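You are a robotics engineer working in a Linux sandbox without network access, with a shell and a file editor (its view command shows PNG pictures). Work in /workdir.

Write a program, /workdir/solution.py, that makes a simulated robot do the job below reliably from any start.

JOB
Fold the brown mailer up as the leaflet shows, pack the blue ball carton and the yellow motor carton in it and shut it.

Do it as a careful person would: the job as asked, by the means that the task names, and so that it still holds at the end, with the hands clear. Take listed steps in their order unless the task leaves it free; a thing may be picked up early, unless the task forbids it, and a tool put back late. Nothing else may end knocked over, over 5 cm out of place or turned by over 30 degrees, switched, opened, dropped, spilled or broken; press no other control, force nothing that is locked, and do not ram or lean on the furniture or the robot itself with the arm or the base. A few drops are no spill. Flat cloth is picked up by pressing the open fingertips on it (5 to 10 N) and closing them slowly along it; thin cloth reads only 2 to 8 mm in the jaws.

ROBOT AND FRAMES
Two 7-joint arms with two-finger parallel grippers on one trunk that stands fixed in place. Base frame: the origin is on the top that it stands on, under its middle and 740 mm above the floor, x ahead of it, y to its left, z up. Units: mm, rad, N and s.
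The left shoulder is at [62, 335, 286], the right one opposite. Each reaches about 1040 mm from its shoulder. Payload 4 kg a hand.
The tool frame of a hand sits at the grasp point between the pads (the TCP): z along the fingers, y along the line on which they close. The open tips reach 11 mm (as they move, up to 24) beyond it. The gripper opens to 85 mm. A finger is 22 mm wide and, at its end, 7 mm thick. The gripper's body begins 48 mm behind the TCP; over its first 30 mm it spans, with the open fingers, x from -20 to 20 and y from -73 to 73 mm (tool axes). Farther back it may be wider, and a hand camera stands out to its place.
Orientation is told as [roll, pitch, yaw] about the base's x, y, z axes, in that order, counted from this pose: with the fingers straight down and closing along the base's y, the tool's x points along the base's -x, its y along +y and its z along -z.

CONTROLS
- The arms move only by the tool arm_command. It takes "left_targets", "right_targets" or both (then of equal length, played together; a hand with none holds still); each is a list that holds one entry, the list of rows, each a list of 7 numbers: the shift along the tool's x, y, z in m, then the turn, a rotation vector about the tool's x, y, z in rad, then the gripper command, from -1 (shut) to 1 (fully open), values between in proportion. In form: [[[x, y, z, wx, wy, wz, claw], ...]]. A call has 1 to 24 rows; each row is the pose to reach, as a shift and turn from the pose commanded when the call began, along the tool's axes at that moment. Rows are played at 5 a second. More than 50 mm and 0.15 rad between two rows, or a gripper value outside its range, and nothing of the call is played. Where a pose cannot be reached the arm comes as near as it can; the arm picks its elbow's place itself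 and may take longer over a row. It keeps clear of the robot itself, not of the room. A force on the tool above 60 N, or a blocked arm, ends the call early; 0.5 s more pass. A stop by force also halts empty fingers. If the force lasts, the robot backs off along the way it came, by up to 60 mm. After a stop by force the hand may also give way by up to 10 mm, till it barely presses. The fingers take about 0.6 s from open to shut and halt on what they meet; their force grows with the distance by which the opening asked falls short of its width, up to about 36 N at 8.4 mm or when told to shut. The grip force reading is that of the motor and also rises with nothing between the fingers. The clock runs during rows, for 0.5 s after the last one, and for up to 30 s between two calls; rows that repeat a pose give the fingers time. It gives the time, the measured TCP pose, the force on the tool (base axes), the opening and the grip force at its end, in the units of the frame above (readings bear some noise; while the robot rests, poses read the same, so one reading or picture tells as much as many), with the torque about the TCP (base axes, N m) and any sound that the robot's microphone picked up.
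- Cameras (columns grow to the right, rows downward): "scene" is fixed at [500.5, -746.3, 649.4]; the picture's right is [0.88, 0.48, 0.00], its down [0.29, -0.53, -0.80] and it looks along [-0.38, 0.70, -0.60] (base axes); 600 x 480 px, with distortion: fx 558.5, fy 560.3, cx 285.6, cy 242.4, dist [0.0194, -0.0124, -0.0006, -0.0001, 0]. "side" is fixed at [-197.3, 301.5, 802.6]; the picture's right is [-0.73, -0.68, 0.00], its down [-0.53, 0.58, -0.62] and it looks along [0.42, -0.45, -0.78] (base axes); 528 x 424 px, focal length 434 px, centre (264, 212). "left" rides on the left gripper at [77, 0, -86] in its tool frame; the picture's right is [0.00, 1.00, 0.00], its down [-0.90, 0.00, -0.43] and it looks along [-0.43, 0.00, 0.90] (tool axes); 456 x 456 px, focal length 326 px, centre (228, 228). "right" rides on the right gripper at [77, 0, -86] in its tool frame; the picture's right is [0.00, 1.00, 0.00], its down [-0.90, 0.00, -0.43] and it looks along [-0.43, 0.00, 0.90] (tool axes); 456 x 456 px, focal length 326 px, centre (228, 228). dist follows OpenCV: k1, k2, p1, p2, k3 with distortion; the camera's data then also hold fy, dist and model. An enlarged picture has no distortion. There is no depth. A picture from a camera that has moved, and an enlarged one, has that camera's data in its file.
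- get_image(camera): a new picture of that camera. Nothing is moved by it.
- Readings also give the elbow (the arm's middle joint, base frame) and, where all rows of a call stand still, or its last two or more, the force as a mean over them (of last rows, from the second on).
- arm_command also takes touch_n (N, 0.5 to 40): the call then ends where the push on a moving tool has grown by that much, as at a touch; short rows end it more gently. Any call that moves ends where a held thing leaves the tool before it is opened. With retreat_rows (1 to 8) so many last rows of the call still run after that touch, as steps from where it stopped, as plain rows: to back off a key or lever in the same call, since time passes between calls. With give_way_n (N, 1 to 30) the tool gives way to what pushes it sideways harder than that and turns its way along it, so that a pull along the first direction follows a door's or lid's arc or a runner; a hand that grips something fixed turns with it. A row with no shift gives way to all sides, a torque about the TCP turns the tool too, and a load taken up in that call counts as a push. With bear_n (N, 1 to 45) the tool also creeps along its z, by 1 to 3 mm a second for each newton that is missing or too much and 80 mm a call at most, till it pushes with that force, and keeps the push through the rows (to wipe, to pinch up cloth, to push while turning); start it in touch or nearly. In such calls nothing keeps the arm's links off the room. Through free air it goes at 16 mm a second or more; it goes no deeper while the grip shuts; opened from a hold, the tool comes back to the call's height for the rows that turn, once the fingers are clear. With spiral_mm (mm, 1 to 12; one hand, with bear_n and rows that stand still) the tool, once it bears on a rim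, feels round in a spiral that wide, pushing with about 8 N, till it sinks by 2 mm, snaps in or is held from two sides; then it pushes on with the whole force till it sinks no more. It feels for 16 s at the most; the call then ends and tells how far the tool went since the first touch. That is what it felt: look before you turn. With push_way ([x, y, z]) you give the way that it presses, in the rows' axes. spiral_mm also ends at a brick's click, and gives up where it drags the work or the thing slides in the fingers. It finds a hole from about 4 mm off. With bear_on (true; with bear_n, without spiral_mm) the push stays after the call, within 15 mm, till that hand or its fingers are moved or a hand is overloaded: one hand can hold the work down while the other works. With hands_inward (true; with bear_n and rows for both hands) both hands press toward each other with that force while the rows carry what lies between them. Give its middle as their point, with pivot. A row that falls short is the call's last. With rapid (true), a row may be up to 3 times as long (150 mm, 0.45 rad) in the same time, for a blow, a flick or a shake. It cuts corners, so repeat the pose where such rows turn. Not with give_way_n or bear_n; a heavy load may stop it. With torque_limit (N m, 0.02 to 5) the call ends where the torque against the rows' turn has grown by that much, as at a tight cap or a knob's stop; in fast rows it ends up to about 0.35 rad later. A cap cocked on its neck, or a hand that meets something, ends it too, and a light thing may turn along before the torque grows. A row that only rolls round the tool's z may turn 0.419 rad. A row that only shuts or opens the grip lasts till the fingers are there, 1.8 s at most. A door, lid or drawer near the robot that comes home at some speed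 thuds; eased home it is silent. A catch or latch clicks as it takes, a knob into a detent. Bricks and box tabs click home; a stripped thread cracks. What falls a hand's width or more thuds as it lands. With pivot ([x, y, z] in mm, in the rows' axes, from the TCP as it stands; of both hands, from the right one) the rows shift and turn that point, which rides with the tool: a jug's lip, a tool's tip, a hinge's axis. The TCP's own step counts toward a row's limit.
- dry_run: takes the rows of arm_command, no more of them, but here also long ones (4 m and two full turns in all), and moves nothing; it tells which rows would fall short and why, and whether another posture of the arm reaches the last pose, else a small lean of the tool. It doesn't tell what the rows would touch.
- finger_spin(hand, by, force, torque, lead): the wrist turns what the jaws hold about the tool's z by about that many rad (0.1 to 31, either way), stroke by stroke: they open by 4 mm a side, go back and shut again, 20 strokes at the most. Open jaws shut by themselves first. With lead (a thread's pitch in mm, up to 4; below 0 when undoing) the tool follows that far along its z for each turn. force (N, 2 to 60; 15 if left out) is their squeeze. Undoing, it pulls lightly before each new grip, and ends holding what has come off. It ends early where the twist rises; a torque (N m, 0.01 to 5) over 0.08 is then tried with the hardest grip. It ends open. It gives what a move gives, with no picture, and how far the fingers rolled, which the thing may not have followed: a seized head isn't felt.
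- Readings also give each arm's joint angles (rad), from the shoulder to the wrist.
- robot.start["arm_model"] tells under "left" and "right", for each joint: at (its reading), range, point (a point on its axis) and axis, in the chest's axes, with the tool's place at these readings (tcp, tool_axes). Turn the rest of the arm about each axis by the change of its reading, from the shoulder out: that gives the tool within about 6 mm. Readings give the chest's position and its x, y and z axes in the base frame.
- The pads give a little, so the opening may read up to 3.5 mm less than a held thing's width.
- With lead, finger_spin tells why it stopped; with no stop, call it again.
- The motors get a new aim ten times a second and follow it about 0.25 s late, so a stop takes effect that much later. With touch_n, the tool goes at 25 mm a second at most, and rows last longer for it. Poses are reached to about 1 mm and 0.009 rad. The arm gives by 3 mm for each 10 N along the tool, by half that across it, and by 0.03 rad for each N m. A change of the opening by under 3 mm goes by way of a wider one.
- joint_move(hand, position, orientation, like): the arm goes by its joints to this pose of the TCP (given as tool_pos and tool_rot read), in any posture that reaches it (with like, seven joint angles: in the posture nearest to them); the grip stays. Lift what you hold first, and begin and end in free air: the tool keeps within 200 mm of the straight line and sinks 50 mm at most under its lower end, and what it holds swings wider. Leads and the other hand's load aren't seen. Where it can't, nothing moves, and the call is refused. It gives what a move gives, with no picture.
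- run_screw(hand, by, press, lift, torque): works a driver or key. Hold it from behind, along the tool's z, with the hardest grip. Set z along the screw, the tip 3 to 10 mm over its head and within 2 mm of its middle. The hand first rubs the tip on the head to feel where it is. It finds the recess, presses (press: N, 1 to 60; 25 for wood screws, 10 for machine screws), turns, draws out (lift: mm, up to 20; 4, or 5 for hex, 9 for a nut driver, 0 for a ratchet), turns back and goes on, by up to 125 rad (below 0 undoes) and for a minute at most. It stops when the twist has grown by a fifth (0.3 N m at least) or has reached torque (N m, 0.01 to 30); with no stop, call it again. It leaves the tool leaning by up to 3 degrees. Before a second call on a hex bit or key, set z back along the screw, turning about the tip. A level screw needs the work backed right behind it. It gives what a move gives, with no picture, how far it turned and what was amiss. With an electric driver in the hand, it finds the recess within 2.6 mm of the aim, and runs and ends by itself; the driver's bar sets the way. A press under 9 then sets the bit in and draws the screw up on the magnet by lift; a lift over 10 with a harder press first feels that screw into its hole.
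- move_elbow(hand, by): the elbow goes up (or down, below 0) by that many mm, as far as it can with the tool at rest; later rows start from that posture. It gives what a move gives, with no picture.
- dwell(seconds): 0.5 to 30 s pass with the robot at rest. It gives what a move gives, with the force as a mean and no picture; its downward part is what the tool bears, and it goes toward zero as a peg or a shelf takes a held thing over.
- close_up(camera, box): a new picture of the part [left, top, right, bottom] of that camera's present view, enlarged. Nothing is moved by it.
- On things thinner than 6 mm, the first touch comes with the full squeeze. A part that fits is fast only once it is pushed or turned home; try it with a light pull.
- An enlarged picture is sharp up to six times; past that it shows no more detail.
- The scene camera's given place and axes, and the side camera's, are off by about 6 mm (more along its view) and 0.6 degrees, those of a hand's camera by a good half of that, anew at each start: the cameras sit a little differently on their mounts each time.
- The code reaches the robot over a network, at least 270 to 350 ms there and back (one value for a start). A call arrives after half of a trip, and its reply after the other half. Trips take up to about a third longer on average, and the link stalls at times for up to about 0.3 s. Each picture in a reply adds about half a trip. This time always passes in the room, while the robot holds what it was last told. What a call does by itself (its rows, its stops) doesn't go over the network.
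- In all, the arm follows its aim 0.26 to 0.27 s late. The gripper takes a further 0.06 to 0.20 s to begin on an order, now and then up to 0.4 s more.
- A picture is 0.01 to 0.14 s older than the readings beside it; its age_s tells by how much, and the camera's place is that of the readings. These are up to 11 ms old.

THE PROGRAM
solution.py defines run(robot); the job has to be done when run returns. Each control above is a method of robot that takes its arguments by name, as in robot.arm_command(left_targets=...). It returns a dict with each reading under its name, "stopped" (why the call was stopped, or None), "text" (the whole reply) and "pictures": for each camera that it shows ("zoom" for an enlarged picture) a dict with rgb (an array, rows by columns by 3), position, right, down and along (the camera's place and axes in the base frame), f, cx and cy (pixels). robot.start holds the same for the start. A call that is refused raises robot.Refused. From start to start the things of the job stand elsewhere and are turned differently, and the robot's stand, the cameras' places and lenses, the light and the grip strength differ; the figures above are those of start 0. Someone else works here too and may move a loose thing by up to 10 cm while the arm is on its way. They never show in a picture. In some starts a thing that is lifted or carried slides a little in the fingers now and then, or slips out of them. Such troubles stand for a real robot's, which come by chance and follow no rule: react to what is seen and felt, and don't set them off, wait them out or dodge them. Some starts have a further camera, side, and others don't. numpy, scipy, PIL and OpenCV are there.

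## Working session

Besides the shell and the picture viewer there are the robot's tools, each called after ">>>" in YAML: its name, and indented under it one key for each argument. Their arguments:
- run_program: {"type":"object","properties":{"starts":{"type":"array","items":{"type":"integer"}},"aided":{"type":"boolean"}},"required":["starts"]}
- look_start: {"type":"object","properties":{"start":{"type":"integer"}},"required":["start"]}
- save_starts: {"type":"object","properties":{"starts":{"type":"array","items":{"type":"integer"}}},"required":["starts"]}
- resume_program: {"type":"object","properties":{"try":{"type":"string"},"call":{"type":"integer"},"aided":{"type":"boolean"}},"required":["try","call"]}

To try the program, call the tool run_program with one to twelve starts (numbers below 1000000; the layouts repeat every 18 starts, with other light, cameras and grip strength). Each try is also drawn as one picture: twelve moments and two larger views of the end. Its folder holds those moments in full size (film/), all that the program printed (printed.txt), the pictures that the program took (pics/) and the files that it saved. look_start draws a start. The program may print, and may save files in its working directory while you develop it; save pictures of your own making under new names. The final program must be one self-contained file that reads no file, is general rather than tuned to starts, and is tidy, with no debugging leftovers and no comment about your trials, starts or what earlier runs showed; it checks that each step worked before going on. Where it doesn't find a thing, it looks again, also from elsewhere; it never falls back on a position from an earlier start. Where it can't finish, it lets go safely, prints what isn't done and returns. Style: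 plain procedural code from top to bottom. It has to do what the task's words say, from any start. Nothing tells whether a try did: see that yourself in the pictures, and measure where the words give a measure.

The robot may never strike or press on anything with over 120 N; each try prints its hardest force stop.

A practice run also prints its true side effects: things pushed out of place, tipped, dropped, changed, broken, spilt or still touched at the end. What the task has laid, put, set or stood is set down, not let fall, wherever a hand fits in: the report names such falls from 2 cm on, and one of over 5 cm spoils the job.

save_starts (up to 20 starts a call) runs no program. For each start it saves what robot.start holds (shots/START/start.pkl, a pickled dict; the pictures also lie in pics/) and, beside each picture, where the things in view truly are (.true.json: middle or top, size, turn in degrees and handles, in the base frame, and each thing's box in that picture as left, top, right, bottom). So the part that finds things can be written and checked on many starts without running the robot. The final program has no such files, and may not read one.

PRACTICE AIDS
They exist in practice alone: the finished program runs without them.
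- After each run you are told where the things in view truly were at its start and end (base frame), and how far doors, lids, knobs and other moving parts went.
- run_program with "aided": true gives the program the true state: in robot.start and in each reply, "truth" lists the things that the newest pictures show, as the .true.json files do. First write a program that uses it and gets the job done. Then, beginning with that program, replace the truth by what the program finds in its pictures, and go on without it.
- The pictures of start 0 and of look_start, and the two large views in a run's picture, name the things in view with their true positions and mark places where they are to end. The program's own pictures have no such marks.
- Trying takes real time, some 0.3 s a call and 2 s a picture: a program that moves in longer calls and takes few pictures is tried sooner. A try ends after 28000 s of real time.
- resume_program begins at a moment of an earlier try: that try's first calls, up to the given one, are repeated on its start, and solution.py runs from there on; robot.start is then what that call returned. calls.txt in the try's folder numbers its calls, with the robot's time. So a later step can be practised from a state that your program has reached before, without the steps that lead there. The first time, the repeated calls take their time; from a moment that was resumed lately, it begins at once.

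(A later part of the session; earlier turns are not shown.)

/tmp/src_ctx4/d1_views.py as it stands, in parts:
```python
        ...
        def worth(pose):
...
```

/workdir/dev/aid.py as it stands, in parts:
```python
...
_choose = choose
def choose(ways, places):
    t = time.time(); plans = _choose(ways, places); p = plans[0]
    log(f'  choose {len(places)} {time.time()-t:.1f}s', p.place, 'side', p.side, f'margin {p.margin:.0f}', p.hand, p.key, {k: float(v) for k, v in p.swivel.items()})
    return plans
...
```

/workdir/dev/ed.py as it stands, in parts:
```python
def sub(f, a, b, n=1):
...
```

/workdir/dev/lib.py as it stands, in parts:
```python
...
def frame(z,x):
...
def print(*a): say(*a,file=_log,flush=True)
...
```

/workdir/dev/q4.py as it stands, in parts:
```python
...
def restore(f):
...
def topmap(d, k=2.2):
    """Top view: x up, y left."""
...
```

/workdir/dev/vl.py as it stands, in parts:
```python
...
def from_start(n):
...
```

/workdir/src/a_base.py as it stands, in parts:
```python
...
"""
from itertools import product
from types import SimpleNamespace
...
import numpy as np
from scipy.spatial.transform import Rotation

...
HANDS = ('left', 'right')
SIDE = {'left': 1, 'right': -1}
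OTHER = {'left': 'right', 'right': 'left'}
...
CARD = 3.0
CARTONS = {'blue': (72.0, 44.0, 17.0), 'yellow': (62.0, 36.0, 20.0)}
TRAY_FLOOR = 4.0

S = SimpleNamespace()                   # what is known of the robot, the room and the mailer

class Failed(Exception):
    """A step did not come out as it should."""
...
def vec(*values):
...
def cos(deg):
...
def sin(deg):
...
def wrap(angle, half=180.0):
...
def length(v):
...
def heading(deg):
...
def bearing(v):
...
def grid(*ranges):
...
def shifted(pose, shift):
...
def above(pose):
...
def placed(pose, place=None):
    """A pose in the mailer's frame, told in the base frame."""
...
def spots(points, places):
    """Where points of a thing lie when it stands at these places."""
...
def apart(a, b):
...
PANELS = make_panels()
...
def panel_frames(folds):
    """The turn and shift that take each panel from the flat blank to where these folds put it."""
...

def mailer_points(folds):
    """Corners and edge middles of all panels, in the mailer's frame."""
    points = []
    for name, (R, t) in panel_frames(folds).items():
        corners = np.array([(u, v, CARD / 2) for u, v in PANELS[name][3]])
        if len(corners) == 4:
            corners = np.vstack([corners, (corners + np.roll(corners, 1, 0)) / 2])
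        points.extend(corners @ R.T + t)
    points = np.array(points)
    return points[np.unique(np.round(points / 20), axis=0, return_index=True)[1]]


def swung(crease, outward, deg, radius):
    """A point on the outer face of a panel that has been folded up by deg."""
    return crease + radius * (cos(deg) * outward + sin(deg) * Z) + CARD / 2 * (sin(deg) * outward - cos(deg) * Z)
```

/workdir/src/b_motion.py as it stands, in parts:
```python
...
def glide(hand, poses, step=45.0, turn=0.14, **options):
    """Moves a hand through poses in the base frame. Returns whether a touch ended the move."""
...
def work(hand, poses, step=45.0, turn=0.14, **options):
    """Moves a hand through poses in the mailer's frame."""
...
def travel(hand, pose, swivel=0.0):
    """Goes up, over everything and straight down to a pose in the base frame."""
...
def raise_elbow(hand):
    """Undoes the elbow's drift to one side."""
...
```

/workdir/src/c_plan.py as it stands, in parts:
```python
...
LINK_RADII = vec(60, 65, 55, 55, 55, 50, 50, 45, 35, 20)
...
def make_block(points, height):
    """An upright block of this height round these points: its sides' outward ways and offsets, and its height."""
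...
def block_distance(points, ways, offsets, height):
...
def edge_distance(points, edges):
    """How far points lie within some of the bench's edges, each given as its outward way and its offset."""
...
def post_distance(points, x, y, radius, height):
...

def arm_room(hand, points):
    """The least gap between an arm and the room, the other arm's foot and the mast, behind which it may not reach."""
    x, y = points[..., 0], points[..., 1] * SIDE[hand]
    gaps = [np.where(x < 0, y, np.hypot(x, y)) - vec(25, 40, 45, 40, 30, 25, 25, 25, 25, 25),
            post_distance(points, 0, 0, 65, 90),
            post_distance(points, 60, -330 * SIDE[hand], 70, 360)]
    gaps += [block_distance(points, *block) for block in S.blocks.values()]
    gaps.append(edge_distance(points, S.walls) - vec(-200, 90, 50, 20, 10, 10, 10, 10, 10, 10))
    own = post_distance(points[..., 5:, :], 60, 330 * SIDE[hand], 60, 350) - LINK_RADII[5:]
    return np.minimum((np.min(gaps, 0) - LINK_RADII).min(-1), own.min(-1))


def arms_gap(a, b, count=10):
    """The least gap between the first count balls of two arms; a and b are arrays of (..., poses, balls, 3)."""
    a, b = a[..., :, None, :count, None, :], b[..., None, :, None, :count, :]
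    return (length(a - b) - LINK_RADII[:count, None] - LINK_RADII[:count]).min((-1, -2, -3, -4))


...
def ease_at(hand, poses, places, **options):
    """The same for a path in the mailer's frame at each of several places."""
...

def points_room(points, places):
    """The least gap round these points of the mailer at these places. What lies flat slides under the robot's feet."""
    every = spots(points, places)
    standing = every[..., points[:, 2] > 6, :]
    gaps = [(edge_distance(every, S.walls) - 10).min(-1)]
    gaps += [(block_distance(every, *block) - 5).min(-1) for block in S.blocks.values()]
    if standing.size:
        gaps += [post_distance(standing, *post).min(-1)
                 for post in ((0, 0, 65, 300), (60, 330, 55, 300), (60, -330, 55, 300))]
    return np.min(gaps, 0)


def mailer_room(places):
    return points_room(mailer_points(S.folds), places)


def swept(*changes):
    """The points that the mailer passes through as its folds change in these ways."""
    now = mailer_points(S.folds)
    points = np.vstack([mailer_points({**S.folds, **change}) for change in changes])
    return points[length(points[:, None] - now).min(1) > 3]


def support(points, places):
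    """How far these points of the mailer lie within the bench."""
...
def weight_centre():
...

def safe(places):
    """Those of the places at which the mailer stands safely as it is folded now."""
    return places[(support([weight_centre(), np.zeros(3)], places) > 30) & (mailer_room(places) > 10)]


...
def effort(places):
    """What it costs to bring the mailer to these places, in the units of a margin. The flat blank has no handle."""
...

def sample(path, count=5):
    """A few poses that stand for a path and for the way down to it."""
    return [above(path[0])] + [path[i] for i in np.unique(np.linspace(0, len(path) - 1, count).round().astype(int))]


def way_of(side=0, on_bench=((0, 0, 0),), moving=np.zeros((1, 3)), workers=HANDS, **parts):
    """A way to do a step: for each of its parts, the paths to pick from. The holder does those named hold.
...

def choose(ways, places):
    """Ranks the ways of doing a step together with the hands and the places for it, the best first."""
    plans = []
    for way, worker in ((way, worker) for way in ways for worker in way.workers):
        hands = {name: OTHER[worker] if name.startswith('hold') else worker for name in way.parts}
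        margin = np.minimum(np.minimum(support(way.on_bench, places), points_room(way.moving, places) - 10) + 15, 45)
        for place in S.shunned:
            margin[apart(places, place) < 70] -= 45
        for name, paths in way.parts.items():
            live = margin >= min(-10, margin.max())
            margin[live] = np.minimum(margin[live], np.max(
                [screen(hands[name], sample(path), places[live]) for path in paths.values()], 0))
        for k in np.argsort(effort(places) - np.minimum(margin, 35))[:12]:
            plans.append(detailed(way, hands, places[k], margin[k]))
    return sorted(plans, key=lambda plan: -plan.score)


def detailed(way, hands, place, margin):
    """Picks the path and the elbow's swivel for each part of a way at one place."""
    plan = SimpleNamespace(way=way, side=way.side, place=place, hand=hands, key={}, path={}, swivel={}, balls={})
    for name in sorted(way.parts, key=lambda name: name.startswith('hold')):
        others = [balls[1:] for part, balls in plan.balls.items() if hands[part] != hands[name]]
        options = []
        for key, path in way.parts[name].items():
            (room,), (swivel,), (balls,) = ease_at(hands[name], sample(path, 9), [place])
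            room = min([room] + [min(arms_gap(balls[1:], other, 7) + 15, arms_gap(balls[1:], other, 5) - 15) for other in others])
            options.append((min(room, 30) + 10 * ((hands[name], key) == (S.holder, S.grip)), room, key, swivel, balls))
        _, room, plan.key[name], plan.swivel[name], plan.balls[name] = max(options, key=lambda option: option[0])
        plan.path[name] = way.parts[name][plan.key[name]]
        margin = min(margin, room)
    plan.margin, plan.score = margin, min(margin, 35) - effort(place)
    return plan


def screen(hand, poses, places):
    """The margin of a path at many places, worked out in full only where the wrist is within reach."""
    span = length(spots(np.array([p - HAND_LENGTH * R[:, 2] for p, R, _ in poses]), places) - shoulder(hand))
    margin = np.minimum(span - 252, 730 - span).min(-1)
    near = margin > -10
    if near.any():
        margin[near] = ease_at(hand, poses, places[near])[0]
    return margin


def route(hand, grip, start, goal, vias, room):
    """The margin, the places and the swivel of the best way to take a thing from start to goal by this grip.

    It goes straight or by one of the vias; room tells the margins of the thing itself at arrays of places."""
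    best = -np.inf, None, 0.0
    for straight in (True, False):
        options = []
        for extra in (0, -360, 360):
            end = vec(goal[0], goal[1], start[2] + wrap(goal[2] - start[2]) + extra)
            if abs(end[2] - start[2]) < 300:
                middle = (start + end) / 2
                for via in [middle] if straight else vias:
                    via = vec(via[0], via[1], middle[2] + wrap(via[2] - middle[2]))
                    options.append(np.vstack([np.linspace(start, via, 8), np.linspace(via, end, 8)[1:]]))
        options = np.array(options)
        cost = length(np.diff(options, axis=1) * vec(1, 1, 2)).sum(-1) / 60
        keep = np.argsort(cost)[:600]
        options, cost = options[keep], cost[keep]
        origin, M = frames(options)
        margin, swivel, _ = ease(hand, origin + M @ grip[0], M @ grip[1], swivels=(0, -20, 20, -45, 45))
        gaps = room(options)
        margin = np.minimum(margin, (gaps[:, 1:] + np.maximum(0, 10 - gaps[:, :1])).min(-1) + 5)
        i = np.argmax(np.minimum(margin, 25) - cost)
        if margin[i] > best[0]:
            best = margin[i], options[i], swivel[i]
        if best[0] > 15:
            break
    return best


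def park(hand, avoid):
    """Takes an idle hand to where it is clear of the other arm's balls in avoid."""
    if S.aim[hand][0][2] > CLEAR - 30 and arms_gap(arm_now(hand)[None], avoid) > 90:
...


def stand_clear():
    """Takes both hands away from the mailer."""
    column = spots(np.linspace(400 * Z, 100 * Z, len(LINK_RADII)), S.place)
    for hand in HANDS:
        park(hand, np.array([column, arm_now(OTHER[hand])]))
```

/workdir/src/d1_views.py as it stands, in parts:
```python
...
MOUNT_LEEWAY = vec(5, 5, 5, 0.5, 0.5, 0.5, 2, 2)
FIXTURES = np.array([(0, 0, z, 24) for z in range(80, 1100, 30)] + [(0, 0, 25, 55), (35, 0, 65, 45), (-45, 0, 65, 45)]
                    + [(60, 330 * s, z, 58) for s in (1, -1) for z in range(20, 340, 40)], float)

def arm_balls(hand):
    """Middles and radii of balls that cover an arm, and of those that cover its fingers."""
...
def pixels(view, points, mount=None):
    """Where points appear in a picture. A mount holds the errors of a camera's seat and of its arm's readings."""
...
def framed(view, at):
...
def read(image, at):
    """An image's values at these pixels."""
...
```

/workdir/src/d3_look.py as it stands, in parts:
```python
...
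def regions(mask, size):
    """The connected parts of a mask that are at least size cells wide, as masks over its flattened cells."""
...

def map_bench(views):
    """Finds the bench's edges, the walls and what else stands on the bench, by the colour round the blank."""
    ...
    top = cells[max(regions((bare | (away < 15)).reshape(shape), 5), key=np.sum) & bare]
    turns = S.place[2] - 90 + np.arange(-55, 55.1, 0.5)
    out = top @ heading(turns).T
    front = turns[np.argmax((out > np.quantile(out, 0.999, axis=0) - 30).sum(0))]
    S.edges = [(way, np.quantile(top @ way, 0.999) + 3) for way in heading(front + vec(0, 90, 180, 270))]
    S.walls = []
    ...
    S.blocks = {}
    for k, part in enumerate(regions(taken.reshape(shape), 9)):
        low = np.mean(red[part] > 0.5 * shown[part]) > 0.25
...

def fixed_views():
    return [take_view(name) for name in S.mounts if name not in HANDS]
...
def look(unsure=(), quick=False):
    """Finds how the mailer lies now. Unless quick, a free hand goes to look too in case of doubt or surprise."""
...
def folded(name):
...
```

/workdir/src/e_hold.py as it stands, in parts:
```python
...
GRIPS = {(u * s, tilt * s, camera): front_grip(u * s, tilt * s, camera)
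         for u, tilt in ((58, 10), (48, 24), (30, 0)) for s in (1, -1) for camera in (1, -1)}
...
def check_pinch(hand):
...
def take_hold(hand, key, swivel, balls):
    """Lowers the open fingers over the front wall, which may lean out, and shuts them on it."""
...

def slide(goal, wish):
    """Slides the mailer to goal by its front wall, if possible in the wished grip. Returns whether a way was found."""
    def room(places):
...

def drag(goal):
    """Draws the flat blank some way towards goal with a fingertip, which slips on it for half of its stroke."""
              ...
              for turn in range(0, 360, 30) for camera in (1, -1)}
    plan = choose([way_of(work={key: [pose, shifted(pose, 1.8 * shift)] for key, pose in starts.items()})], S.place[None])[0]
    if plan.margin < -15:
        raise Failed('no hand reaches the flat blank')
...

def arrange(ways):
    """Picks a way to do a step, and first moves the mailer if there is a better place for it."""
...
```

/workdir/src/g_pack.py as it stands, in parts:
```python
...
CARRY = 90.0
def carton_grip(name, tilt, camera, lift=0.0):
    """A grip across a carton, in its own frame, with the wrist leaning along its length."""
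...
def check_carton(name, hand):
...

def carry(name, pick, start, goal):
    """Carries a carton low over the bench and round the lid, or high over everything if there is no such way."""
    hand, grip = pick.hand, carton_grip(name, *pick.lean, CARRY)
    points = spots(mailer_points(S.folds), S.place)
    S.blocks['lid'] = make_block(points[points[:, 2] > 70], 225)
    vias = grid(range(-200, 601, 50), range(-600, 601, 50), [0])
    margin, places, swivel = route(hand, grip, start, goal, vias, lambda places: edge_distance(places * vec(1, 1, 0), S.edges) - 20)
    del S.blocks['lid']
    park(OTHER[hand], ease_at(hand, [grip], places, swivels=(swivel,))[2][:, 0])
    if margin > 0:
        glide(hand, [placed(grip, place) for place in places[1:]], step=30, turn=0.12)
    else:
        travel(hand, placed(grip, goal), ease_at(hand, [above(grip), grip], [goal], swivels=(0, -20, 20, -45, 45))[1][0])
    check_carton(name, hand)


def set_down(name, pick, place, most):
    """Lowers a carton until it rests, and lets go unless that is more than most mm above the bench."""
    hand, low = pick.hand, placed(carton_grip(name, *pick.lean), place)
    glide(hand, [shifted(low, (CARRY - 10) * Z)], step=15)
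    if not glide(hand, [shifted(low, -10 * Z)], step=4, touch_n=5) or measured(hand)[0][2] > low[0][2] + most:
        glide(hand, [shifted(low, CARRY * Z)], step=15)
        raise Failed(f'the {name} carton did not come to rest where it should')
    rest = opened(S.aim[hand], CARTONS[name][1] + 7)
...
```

View /tmp/a.png

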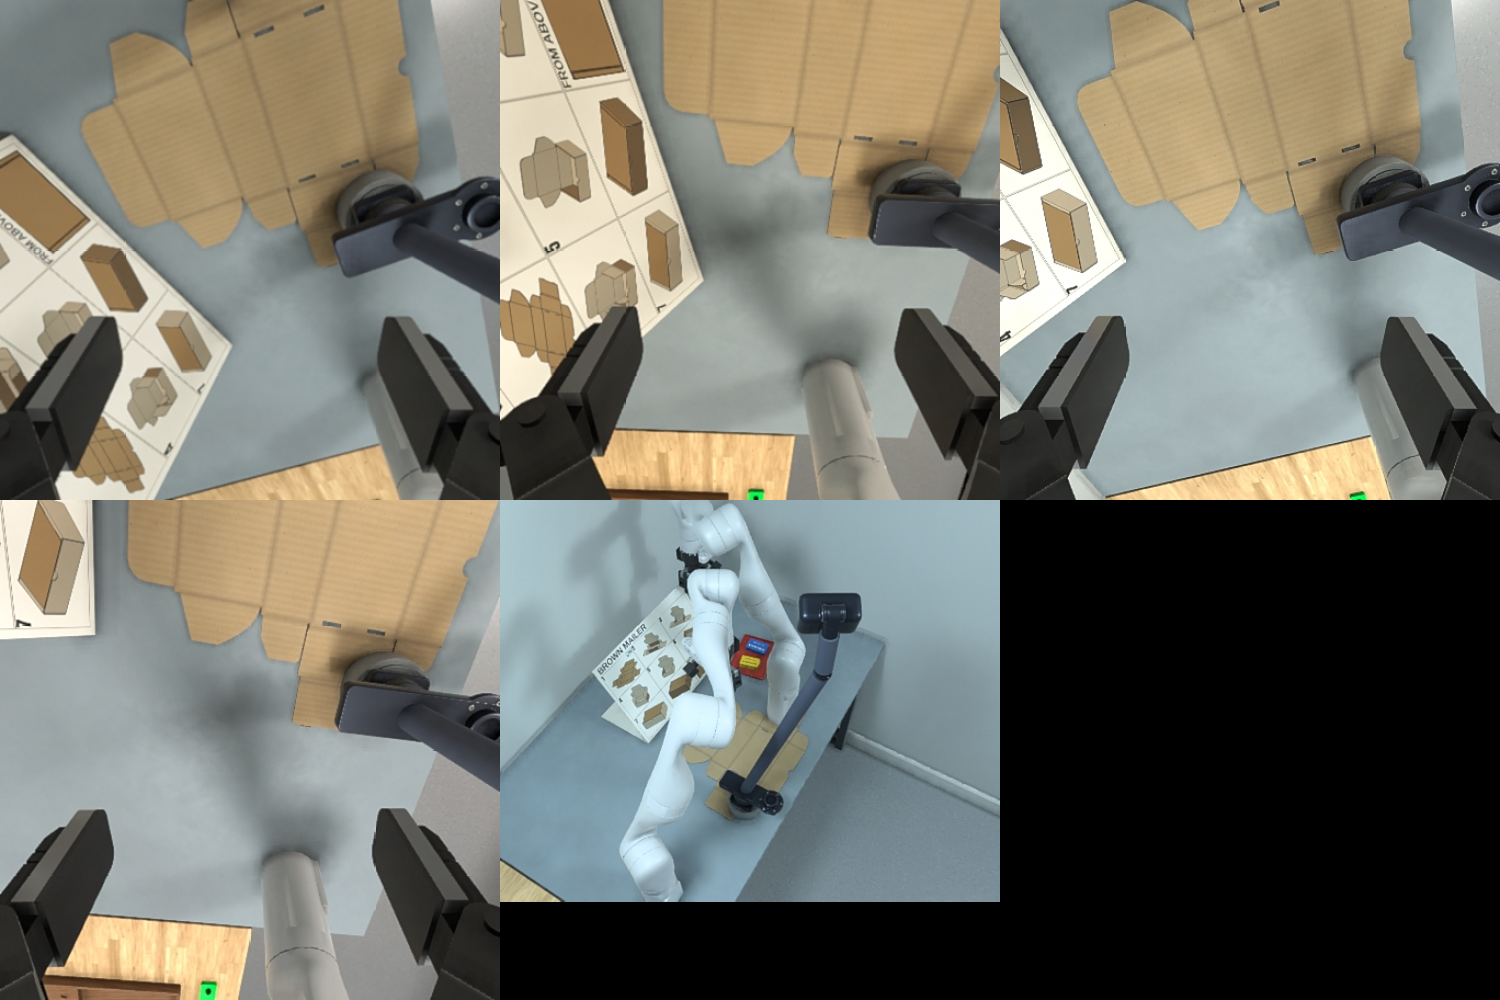

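```bash
cd /workdir; cat > /tmp/q13.py <<'E'
exec(open('/workdir/dev/vl.py').read())
V_=[]
for n in range(18):
    views,_=from_start(n); V_+=[v for v in views if v.name not in HANDS]
print(len(V_))
def dark(v): 
    g=v.rgb.astype(float); ref=np.percentile(g.max(-1),80); return (g.max(-1)<0.62*ref)
M=[dark(v) for v in V_]
def carve(cells):
    s=np.zeros(len(cells)); c=np.zeros(len(cells))
    for v,m in zip(V_,M):
        at=pixels(v,cells); ok=framed(v,at)&(((cells-v.eye)@v.R[:,2])>50); s+=ok*read(m,at); c+=ok
    return s/np.maximum(c,4)
xs=np.arange(-320,160,2); zs=np.arange(1000,-10,-2)
a=carve(grid(xs,[0],zs)).reshape(len(xs),len(zs)).T
ims=[a]
for z in (60,80,100):
    ims.append(carve(grid(np.arange(-200,200,2),np.arange(-166,166,2),[z])).reshape(200,166).T)
im=np.hstack([a,np.pad(np.vstack(ims[1:]),((0,len(zs)-498),(0,0)))])
im=cv2.resize((im**2*255).astype(np.uint8),None,fx=2,fy=2); im=cv2.cvtColor(im,cv2.COLOR_GRAY2BGR)
for z in range(0,1000,100): cv2.line(im,(0,1000-z),(480,1000-z),(0,120,0),1)
for x in range(-300,160,100): cv2.line(im,(x+320,0),(x+320,1000),(0,120,0),1)
for x in range(-100,200,100): cv2.line(im,(x+680,0),(x+680,1000),(0,120,0),1)
cv2.imwrite('/tmp/a.png',im)
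E
python3 /tmp/q13.py
```

```text
36
```

View /tmp/a.png

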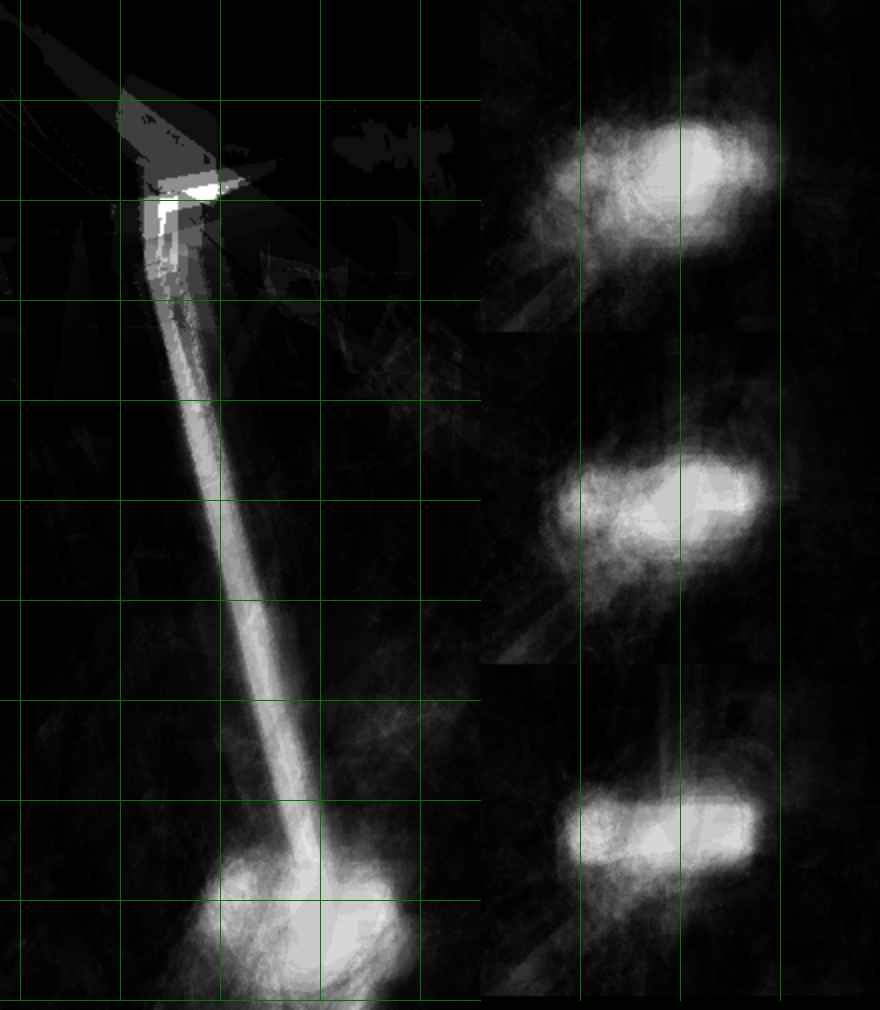

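```bash
cd /workdir; cp -r src /tmp/src_037; python3 -c "import numpy,scipy;print(numpy.__version__,scipy.__version__)"; cat > /tmp/p5.py <<'E'
import sys,re; sys.path.insert(0,'dev')
from ed import sub
def cut(f,a,b,new):
    s=open(f).read(); i=s.index(a); j=s.index(b,i) if b else len(s); open(f,'w').write(s[:i]+new+s[j:])
sub('src/a_base.py','from itertools import product','from itertools import groupby, product')
sub('src/a_base.py','from scipy.spatial.transform','from scipy.sparse import coo_matrix\nfrom scipy.sparse.csgraph import dijkstra\nfrom scipy.spatial import cKDTree\nfrom scipy.spatial.transform')
sub('src/a_base.py',"TRAY_FLOOR = 4.0\n","TRAY_FLOOR = 4.0\nEASEL = (420.0, 195.0, 270.0)           # the leaflet's stand, whose face leans back by 26 degrees\n")
cut('src/a_base.py','def mailer_points','def swung','''def mailer_points(folds):
    """Points along the edges of all panels, in the mailer's frame."""
    points = []
    for name, (R, t) in panel_frames(folds).items():
        corners = np.array([(u, v, CARD / 2) for u, v in PANELS[name][3]]) @ R.T + t
        for a, b in zip(corners, np.roll(corners, 1, 0)):
            points.extend(np.linspace(a, b, int(length(b - a) / 40) + 1, endpoint=False))
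    points = np.array(points)
    return points[np.unique(np.round(points / 14), axis=0, return_index=True)[1]]


''')
cut('src/c_plan.py','def arm_room','def arms_gap','''def from_pole(points):
    """How far points lie ahead of the axis of the robot's mast, which leans back."""
    return points[..., 0] + np.interp(points[..., 2], (110, 720), (5, 155))


def mast_distance(points):
    x, y, z = np.moveaxis(points, -1, 0)
    plate = np.sqrt((x - np.clip(x, -80, 45)) ** 2 + y ** 2 + (z - 105) ** 2) - 40
    pole = np.hypot(from_pole(points), y) - np.interp(z, (720, 790), (22, 60))
    return np.minimum(np.minimum(plate, pole), post_distance(points, 0, 0, 55, 80))


def arm_room(hand, points):
    """The least gap between an arm and the room, the robot's feet and the mast, round which it may not reach."""
    gaps = [mast_distance(points) - vec(5, 25, 30, 25, 15, 10, 5, 5, 5, 5),
            post_distance(points, 60, -330 * SIDE[hand], 70, 360),
            edge_distance(points, S.walls) - vec(-200, 90, 50, 20, 10, 10, 10, 10, 10, 10)]
    gaps += [block_distance(points, *block) for block in S.blocks.values()]
    own = post_distance(points[..., 5:, :], 60, 330 * SIDE[hand], 60, 350) - LINK_RADII[5:]
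    behind = np.unwrap(np.arctan2(points[..., 1] * SIDE[hand], from_pole(points))).max(-1) > 3.3
    return np.minimum((np.min(gaps, 0) - LINK_RADII).min(-1), own.min(-1)) - 100 * behind


''')
cut('src/c_plan.py','def points_room','def mailer_room','''def points_room(points, places):
    """The least gap round these points of the mailer at these places. What lies flat slides under the robot's feet."""
    if len(places) > 2000:
        return np.concatenate([points_room(points, part) for part in np.array_split(places, 2)])
    every = spots(points, places)
    gaps = [(edge_distance(every, S.walls) - 10).min(-1)]
    gaps += [(block_distance(every, *block) - 5).min(-1) for block in S.blocks.values()]
    standing = every[:, points[:, 2] > 6]
    if standing.size:
        gaps += [post_distance(standing, 60, 330 * s, 55, 300).min(-1) for s in (1, -1)] + [mast_distance(standing).min(-1)]
    return np.min(gaps, 0)


''')
cut('src/c_plan.py','def mailer_room','def swept','')
cut('src/c_plan.py','def safe(','def sample','''def footing(places):
    """The margin with which the mailer, folded as it is now, stands on the bench and clear of all else."""
    margin = support([weight_centre(), np.zeros(3)], places) - 15
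    near = margin > -60
    if near.any():
        margin[near] = np.minimum(margin[near], points_room(mailer_points(S.folds), places[near]))
    return margin


''')
sub('src/c_plan.py','''def choose(ways, places):
    """Ranks the ways of doing a step together with the hands and the places for it, the best first."""''','''def choose(ways, places, effort):
    """Picks the way to do a step together with the hands and the place for it, given the effort of getting there."""''')
sub('src/c_plan.py','''        for k in np.argsort(effort(places) - np.minimum(margin, 35))[:12]:
            plans.append(detailed(way, hands, places[k], margin[k]))
    return sorted(plans, key=lambda plan: -plan.score)
''','''        for k in np.argsort(effort - worth(margin))[:16]:
            plan = detailed(way, hands, places[k], margin[k])
            plan.score = worth(plan.margin) - effort[k]
            plans.append(plan)
    return max(plans, key=lambda plan: plan.score)
''')
sub('src/c_plan.py','def choose(','''def worth(margin):
    """What a margin is worth in effort: nothing more beyond 35 mm, and much less as it gets tight."""
    return np.minimum(margin, 35) - np.maximum(0, 15 - margin) ** 2 / 4


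def choose(''')
sub('src/c_plan.py',"    plan.margin, plan.score = margin, min(margin, 35) - effort(place)\n","    plan.margin = margin\n")
sub('src/c_plan.py',"def screen(hand, poses, places):","def screen(hand, poses, places, **options):")
sub('src/c_plan.py',"ease_at(hand, poses, places[near])[0]","ease_at(hand, poses, places[near], **options)[0]")
cut('src/c_plan.py','def route(','def park','''def explore(start, spacing, room, grips, held, swivels=(0,)):
    """Charts the cheapest ways to take a thing from start to the places of a lattice, changing grips where needed.

    room tells the thing's own margin at places, and grips holds a few poses for each pair of a hand and a grip.
    The chart has a layer of nodes for each of these pairs, after one for the thing that nobody holds."""
    step = vec(spacing, spacing, spacing / 2)
    cells = grid(*(np.arange((low - at) // spacing, (high - at) // spacing + 1)
                   for at, low, high in zip(start, (-200, -780), (680, 780))), np.arange(360 / step[2]))
    margin = room(start + cells * step)
    least = min(-5, room(start[None])[0] - 3)
    cells, margin = cells[margin > least], margin[margin > least]
    places, count, first = start + cells * step, len(cells), np.argmin(length(cells))
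    pairs = cKDTree(cells + vec(100, 100, 0), boxsize=(200, 200, 360 / step[2])).query_pairs(1.8, output_type='ndarray')
    span = length(wrap(places[pairs[:, 0]] - places[pairs[:, 1]]) * vec(1, 1, 1.6)) / 50
    links, layers = [], [None, *grips]
    for layer, (hand, key) in enumerate(grips, 1):
        gap = np.minimum(margin, screen(hand, grips[hand, key], places, swivels=swivels))
        if (hand, key) == held:
            gap[first] = max(gap[first], 10)
        toll, usable = 1 + (np.maximum(0, 22 - gap) / 9) ** 2, gap > least
        linked, nodes = usable[pairs].all(-1), np.flatnonzero(usable)
        links += [np.column_stack([pairs[linked] + layer * count, span[linked] * toll[pairs[linked]].mean(-1)]),
                  np.column_stack([nodes, nodes + layer * count, 4 + toll[nodes]])]
    a, b, price = np.vstack(links).T
    graph = coo_matrix((price, (a.astype(int), b.astype(int))), shape=(count * len(layers),) * 2)
    cost, before = dijkstra(graph, False, first + count * (layers.index(held) if held in layers else 0), True)
    return SimpleNamespace(places=places, layers=layers, cost=cost.reshape(-1, count), before=before)


def legs_to(chart, goal, wish):
    """The charted way to the place nearest to goal, as pairs of a grip and its places. It ends in the wished grip if cheap."""
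    count, k = len(chart.places), np.argmin(apart(chart.places, goal))
    layer = chart.layers.index(wish) if wish in chart.layers else 0
    nodes, legs = [k + count * layer * (chart.cost[layer, k] < chart.cost[0, k] + 5)], []
    while chart.before[nodes[-1]] >= 0:
        nodes.append(chart.before[nodes[-1]])
    for layer, part in groupby(nodes[::-1], lambda node: node // count):
        places = chart.places[np.array(list(part)) % count]
        places[:, 2] = np.unwrap(places[:, 2], period=360)
        places[1:-1] = (places[:-2] + 2 * places[1:-1] + places[2:]) / 4
        if len(places) > 1:
            legs.append((chart.layers[layer], places))
    return legs


''')
sub('src/c_plan.py','\n\n\n\ndef stand_clear','\n\n\ndef stand_clear')
cut('src/e_hold.py','def slide(','def drag','''def slide(hand, key, places):
    """Slides the mailer through these places by its front wall."""
    balls = ease_at(hand, [GRIPS[key]], places, swivels=(0,))[2][:, 0]
    if (hand, key) == (S.holder, S.grip):
        park(OTHER[hand], balls)
    take_hold(hand, key, 0.0, balls)
    places = places + np.linspace(1, 0, len(places))[:, None] * wrap(S.place - places[0])
    for part in np.array_split(places[1:], 1 + len(places) // 8):
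        raise_elbow(hand)
        glide(hand, [placed(shifted(GRIPS[key], Z), place) for place in part], step=25)
        S.place = part[-1]
        check_pinch(hand)
    work(hand, [GRIPS[key]])
    look()
    if apart(S.place, places[-1]) > 30:
        raise Failed('the mailer did not follow the hand')


''')
sub('src/e_hold.py',"    plan = choose([way_of(work={key: [pose, shifted(pose, 1.8 * shift)] for key, pose in starts.items()})], S.place[None])[0]\n",
 "    plan = plan_here([way_of(work={key: [pose, shifted(pose, 1.8 * shift)] for key, pose in starts.items()})])\n")
sub('src/e_hold.py','def drag(','''def plan_here(ways):
    return choose(ways, S.place[None], np.zeros(1))


def drag(''')
cut('src/e_hold.py','def arrange(',None,'''def arrange_flat(ways):
    """Picks a way to do a step on the flat blank, which has no handle, and drags it only if it has to."""
    plan = plan_here(ways)
    for _ in range(6):
        if plan.margin >= 10:
            break
        places = S.place + grid(range(-180, 181, 12), range(-180, 181, 12), [0])
        places = places[(footing(places) > 10) | (apart(places, S.place) < 1)]
        other = choose(ways, places, apart(places, S.place) / 5 + 10)
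        if other.score <= plan.score:
            break
        drag(other.place)
        plan = plan_here(ways)
    return plan


def arrange_folded(ways):
    """Picks a way to do a step, and first slides the mailer if there is a better place for it."""
    plan, legs = plan_here(ways), []
    grips = {(hand, key): [above(grip), grip] for hand in HANDS for key, grip in GRIPS.items()}
    for spacing in (30, 18):
        if plan.margin >= 20 and plan.score > -10:
            break
        chart = explore(S.place, spacing, footing, grips, (S.holder, S.grip))
        reached = np.isfinite(chart.cost[0]) & (footing(chart.places) > 8)
        other = choose(ways, chart.places[reached], chart.cost[0, reached]) if reached.any() else plan
        if other.score > plan.score:
            plan, legs = other, legs_to(chart, other.place, (other.hand.get('hold'), other.key.get('hold')))
    for (hand, key), places in legs:
        slide(hand, key, places)
    return plan


def arrange(ways):
    plan = arrange_folded(ways) if folded('front') else arrange_flat(ways)
    if plan.margin < -15:
        raise Failed('the arms cannot reach the mailer as this step needs')
    return plan
''')
cut('src/g_pack.py','def carry(','def set_down','''def carry(name, pick, start, goal):
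    """Carries a carton low over the bench and round the lid, or high over everything if there is no such way."""
    def over_bench(places):
        return edge_distance(places * vec(1, 1, 0), S.edges) - 15

    hand, grip = pick.hand, carton_grip(name, *pick.lean, CARRY)
    points = spots(mailer_points(S.folds), S.place)
    S.blocks['lid'] = make_block(points[points[:, 2] > 70], 225)
    chart = explore(start, 30, over_bench, {(hand, name): [grip]}, (hand, name), swivels=(0, -25, 25, -50, 50))
    del S.blocks['lid']
    reached = chart.places[np.isfinite(chart.cost[1])]
    end = reached[np.argmin(apart(reached, goal))]
    places = np.vstack([start] + [leg[1][1:-1] for leg in legs_to(chart, end, (hand, name))] + [goal])
    _, swivels, balls = ease_at(hand, [grip], places, swivels=(0, -25, 25, -50, 50))
    park(OTHER[hand], balls[:, 0])
    if apart(end, goal) < 70:
        glide(hand, [placed(grip, place) for place in places[1:]], step=35, turn=0.14)
    else:
        travel(hand, placed(grip, goal), swivels[-1])
    check_carton(name, hand)


''')
cut('src/d1_views.py','FIXTURES = ','def arm_balls','''FIXTURES = np.array([(-from_pole(z * Z), 0, z, 26) for z in range(110, 800, 30)] + [(-145, 0, 840, 65), (0, 0, 35, 55)]
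                    + [(x, 0, 100, 42) for x in (-80, -40, 0, 45)]
                    + [(60, 330 * s, z, 58) for s in (1, -1) for z in range(20, 340, 40)], float)


''')
cut('src/d3_look.py',"    turns = S.place[2] - 90 +","    S.edges = [","    front = straight_side(top, S.place[2] - 90 + np.arange(-55, 55.1, 0.5))\n")
sub('src/d3_look.py','def map_bench(','''def straight_side(cells, turns):
    """The one of these bearings towards which a patch of cells has its longest straight side."""
    out = cells @ heading(turns).T
    return turns[np.argmax((out > np.quantile(out, 0.999, axis=0) - 30).sum(0))]


def easel_block(cells, front):
    """The leaflet's stand, from the cells that it covers or hides. It faces the bench's front, more or less."""
    way = heading(straight_side(cells, front + np.arange(-35, 35.1, 1)))
    foot, along = np.quantile(cells @ way, 0.999) + 8, np.cross(Z, way)
    spread = cells[cells @ way > foot - 45] @ along
    spare = max(EASEL[0] - np.ptp(spread), 10)
    ways, offsets, height = make_block(cells, EASEL[2])
    return (np.vstack([ways, cos(26) * way + sin(26) * Z, -way, along, -along]),
            np.r_[offsets + 12, cos(26) * foot, EASEL[1] + 15 - foot, spread.max() + spare, spare - spread.min()], height)


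def map_bench(''')
cut('src/d3_look.py',"    for k, part in enumerate(regions(taken","def fixed_views",'''    for k, part in enumerate(sorted(regions(taken.reshape(shape), 9), key=np.sum, reverse=True)):
        if np.mean(red[part] > 0.5 * shown[part]) > 0.25:
            S.blocks[k] = make_block(cells[part], 25)
        else:
            S.blocks[k] = make_block(cells[part], EASEL[2]) if k else easel_block(cells[part], front)


''')
sub('dev/aid.py',"""def choose(ways, places):
    t = time.time(); plans = _choose(ways, places); p = plans[0]""","""def choose(ways, places, effort):
    t = time.time(); plans = p = _choose(ways, places, effort)""")
sub('dev/aid.py',"f'margin {p.margin:.0f}'","f'margin {p.margin:.0f} score {p.score:.0f}'")
E
python3 /tmp/p5.py; cat > /tmp/q9.py <<'E'
exec(open('/workdir/dev/q4.py').read())
ims=[]
for r in sys.argv[1:]:
    d=restore(f'runs/{r}/look001.pkl')
    for v in d['views']: v.balls=np.vstack([FIXTURES,v.balls[53:]])
    map_bench(d['views']); print(r,[(round(float(bearing(w))), round(float(o))) for w, o in S.edges], len(S.walls), [b[2] for b in S.blocks.values()])
    ims.append(topmap(d,3.6)[0])
while len(ims)%3: ims.append(ims[0]*0)
cv2.imwrite('/tmp/a.png',np.vstack([np.hstack(ims[i:i+3]) for i in range(0,len(ims),3)])[:,:,::-1])
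E
python3 -c "print(len(range(80,1100,30))+3+16)"; python3 /tmp/q9.py 038_start11 038_start15 037_start0 037_start2 037_start3 037_start4 037_start5 037_start6 037_start9 037_start16 036_start1 036_start8
```

```text
2.3.5 1.16.1
53
038_start11 [(180, 125), (-90, 783), (0, 687), (90, 477)] 2 [270.0, 25]
038_start15 [(180, 116), (-90, 782), (0, 682), (90, 476)] 2 [270.0, 25]
037_start0 [(0, 366), (90, 432), (-180, 427), (-90, 825)] 2 [270.0, 25, 270.0, 270.0]
037_start2 [(0, 373), (90, 833), (-180, 433), (-90, 423)] 3 [270.0, 25]
037_start3 [(0, 366), (90, 484), (180, 434), (-90, 772)] 3 [270.0, 25, 270.0]
037_start4 [(-45, 369), (45, 739), (135, 435), (-135, 568)] 2 [270.0, 25]
037_start5 [(0, 366), (90, 833), (-180, 434), (-90, 424)] 3 [270.0, 25]
037_start6 [(-44, 373), (46, 649), (136, 422), (-134, 634)] 2 [270.0, 25, 270.0]
037_start9 [(0, 317), (90, 785), (180, 473), (-90, 472)] 2 [270.0, 25]
037_start16 [(0, 415), (90, 493), (180, 384), (-90, 773)] 3 [270.0, 25]
036_start1 [(0, 367), (90, 542), (180, 435), (-90, 722)] 2 [270.0, 25]
036_start8 [(0, 372), (90, 433), (-180, 284), (-90, 823)] 2 [270.0, 25]
```

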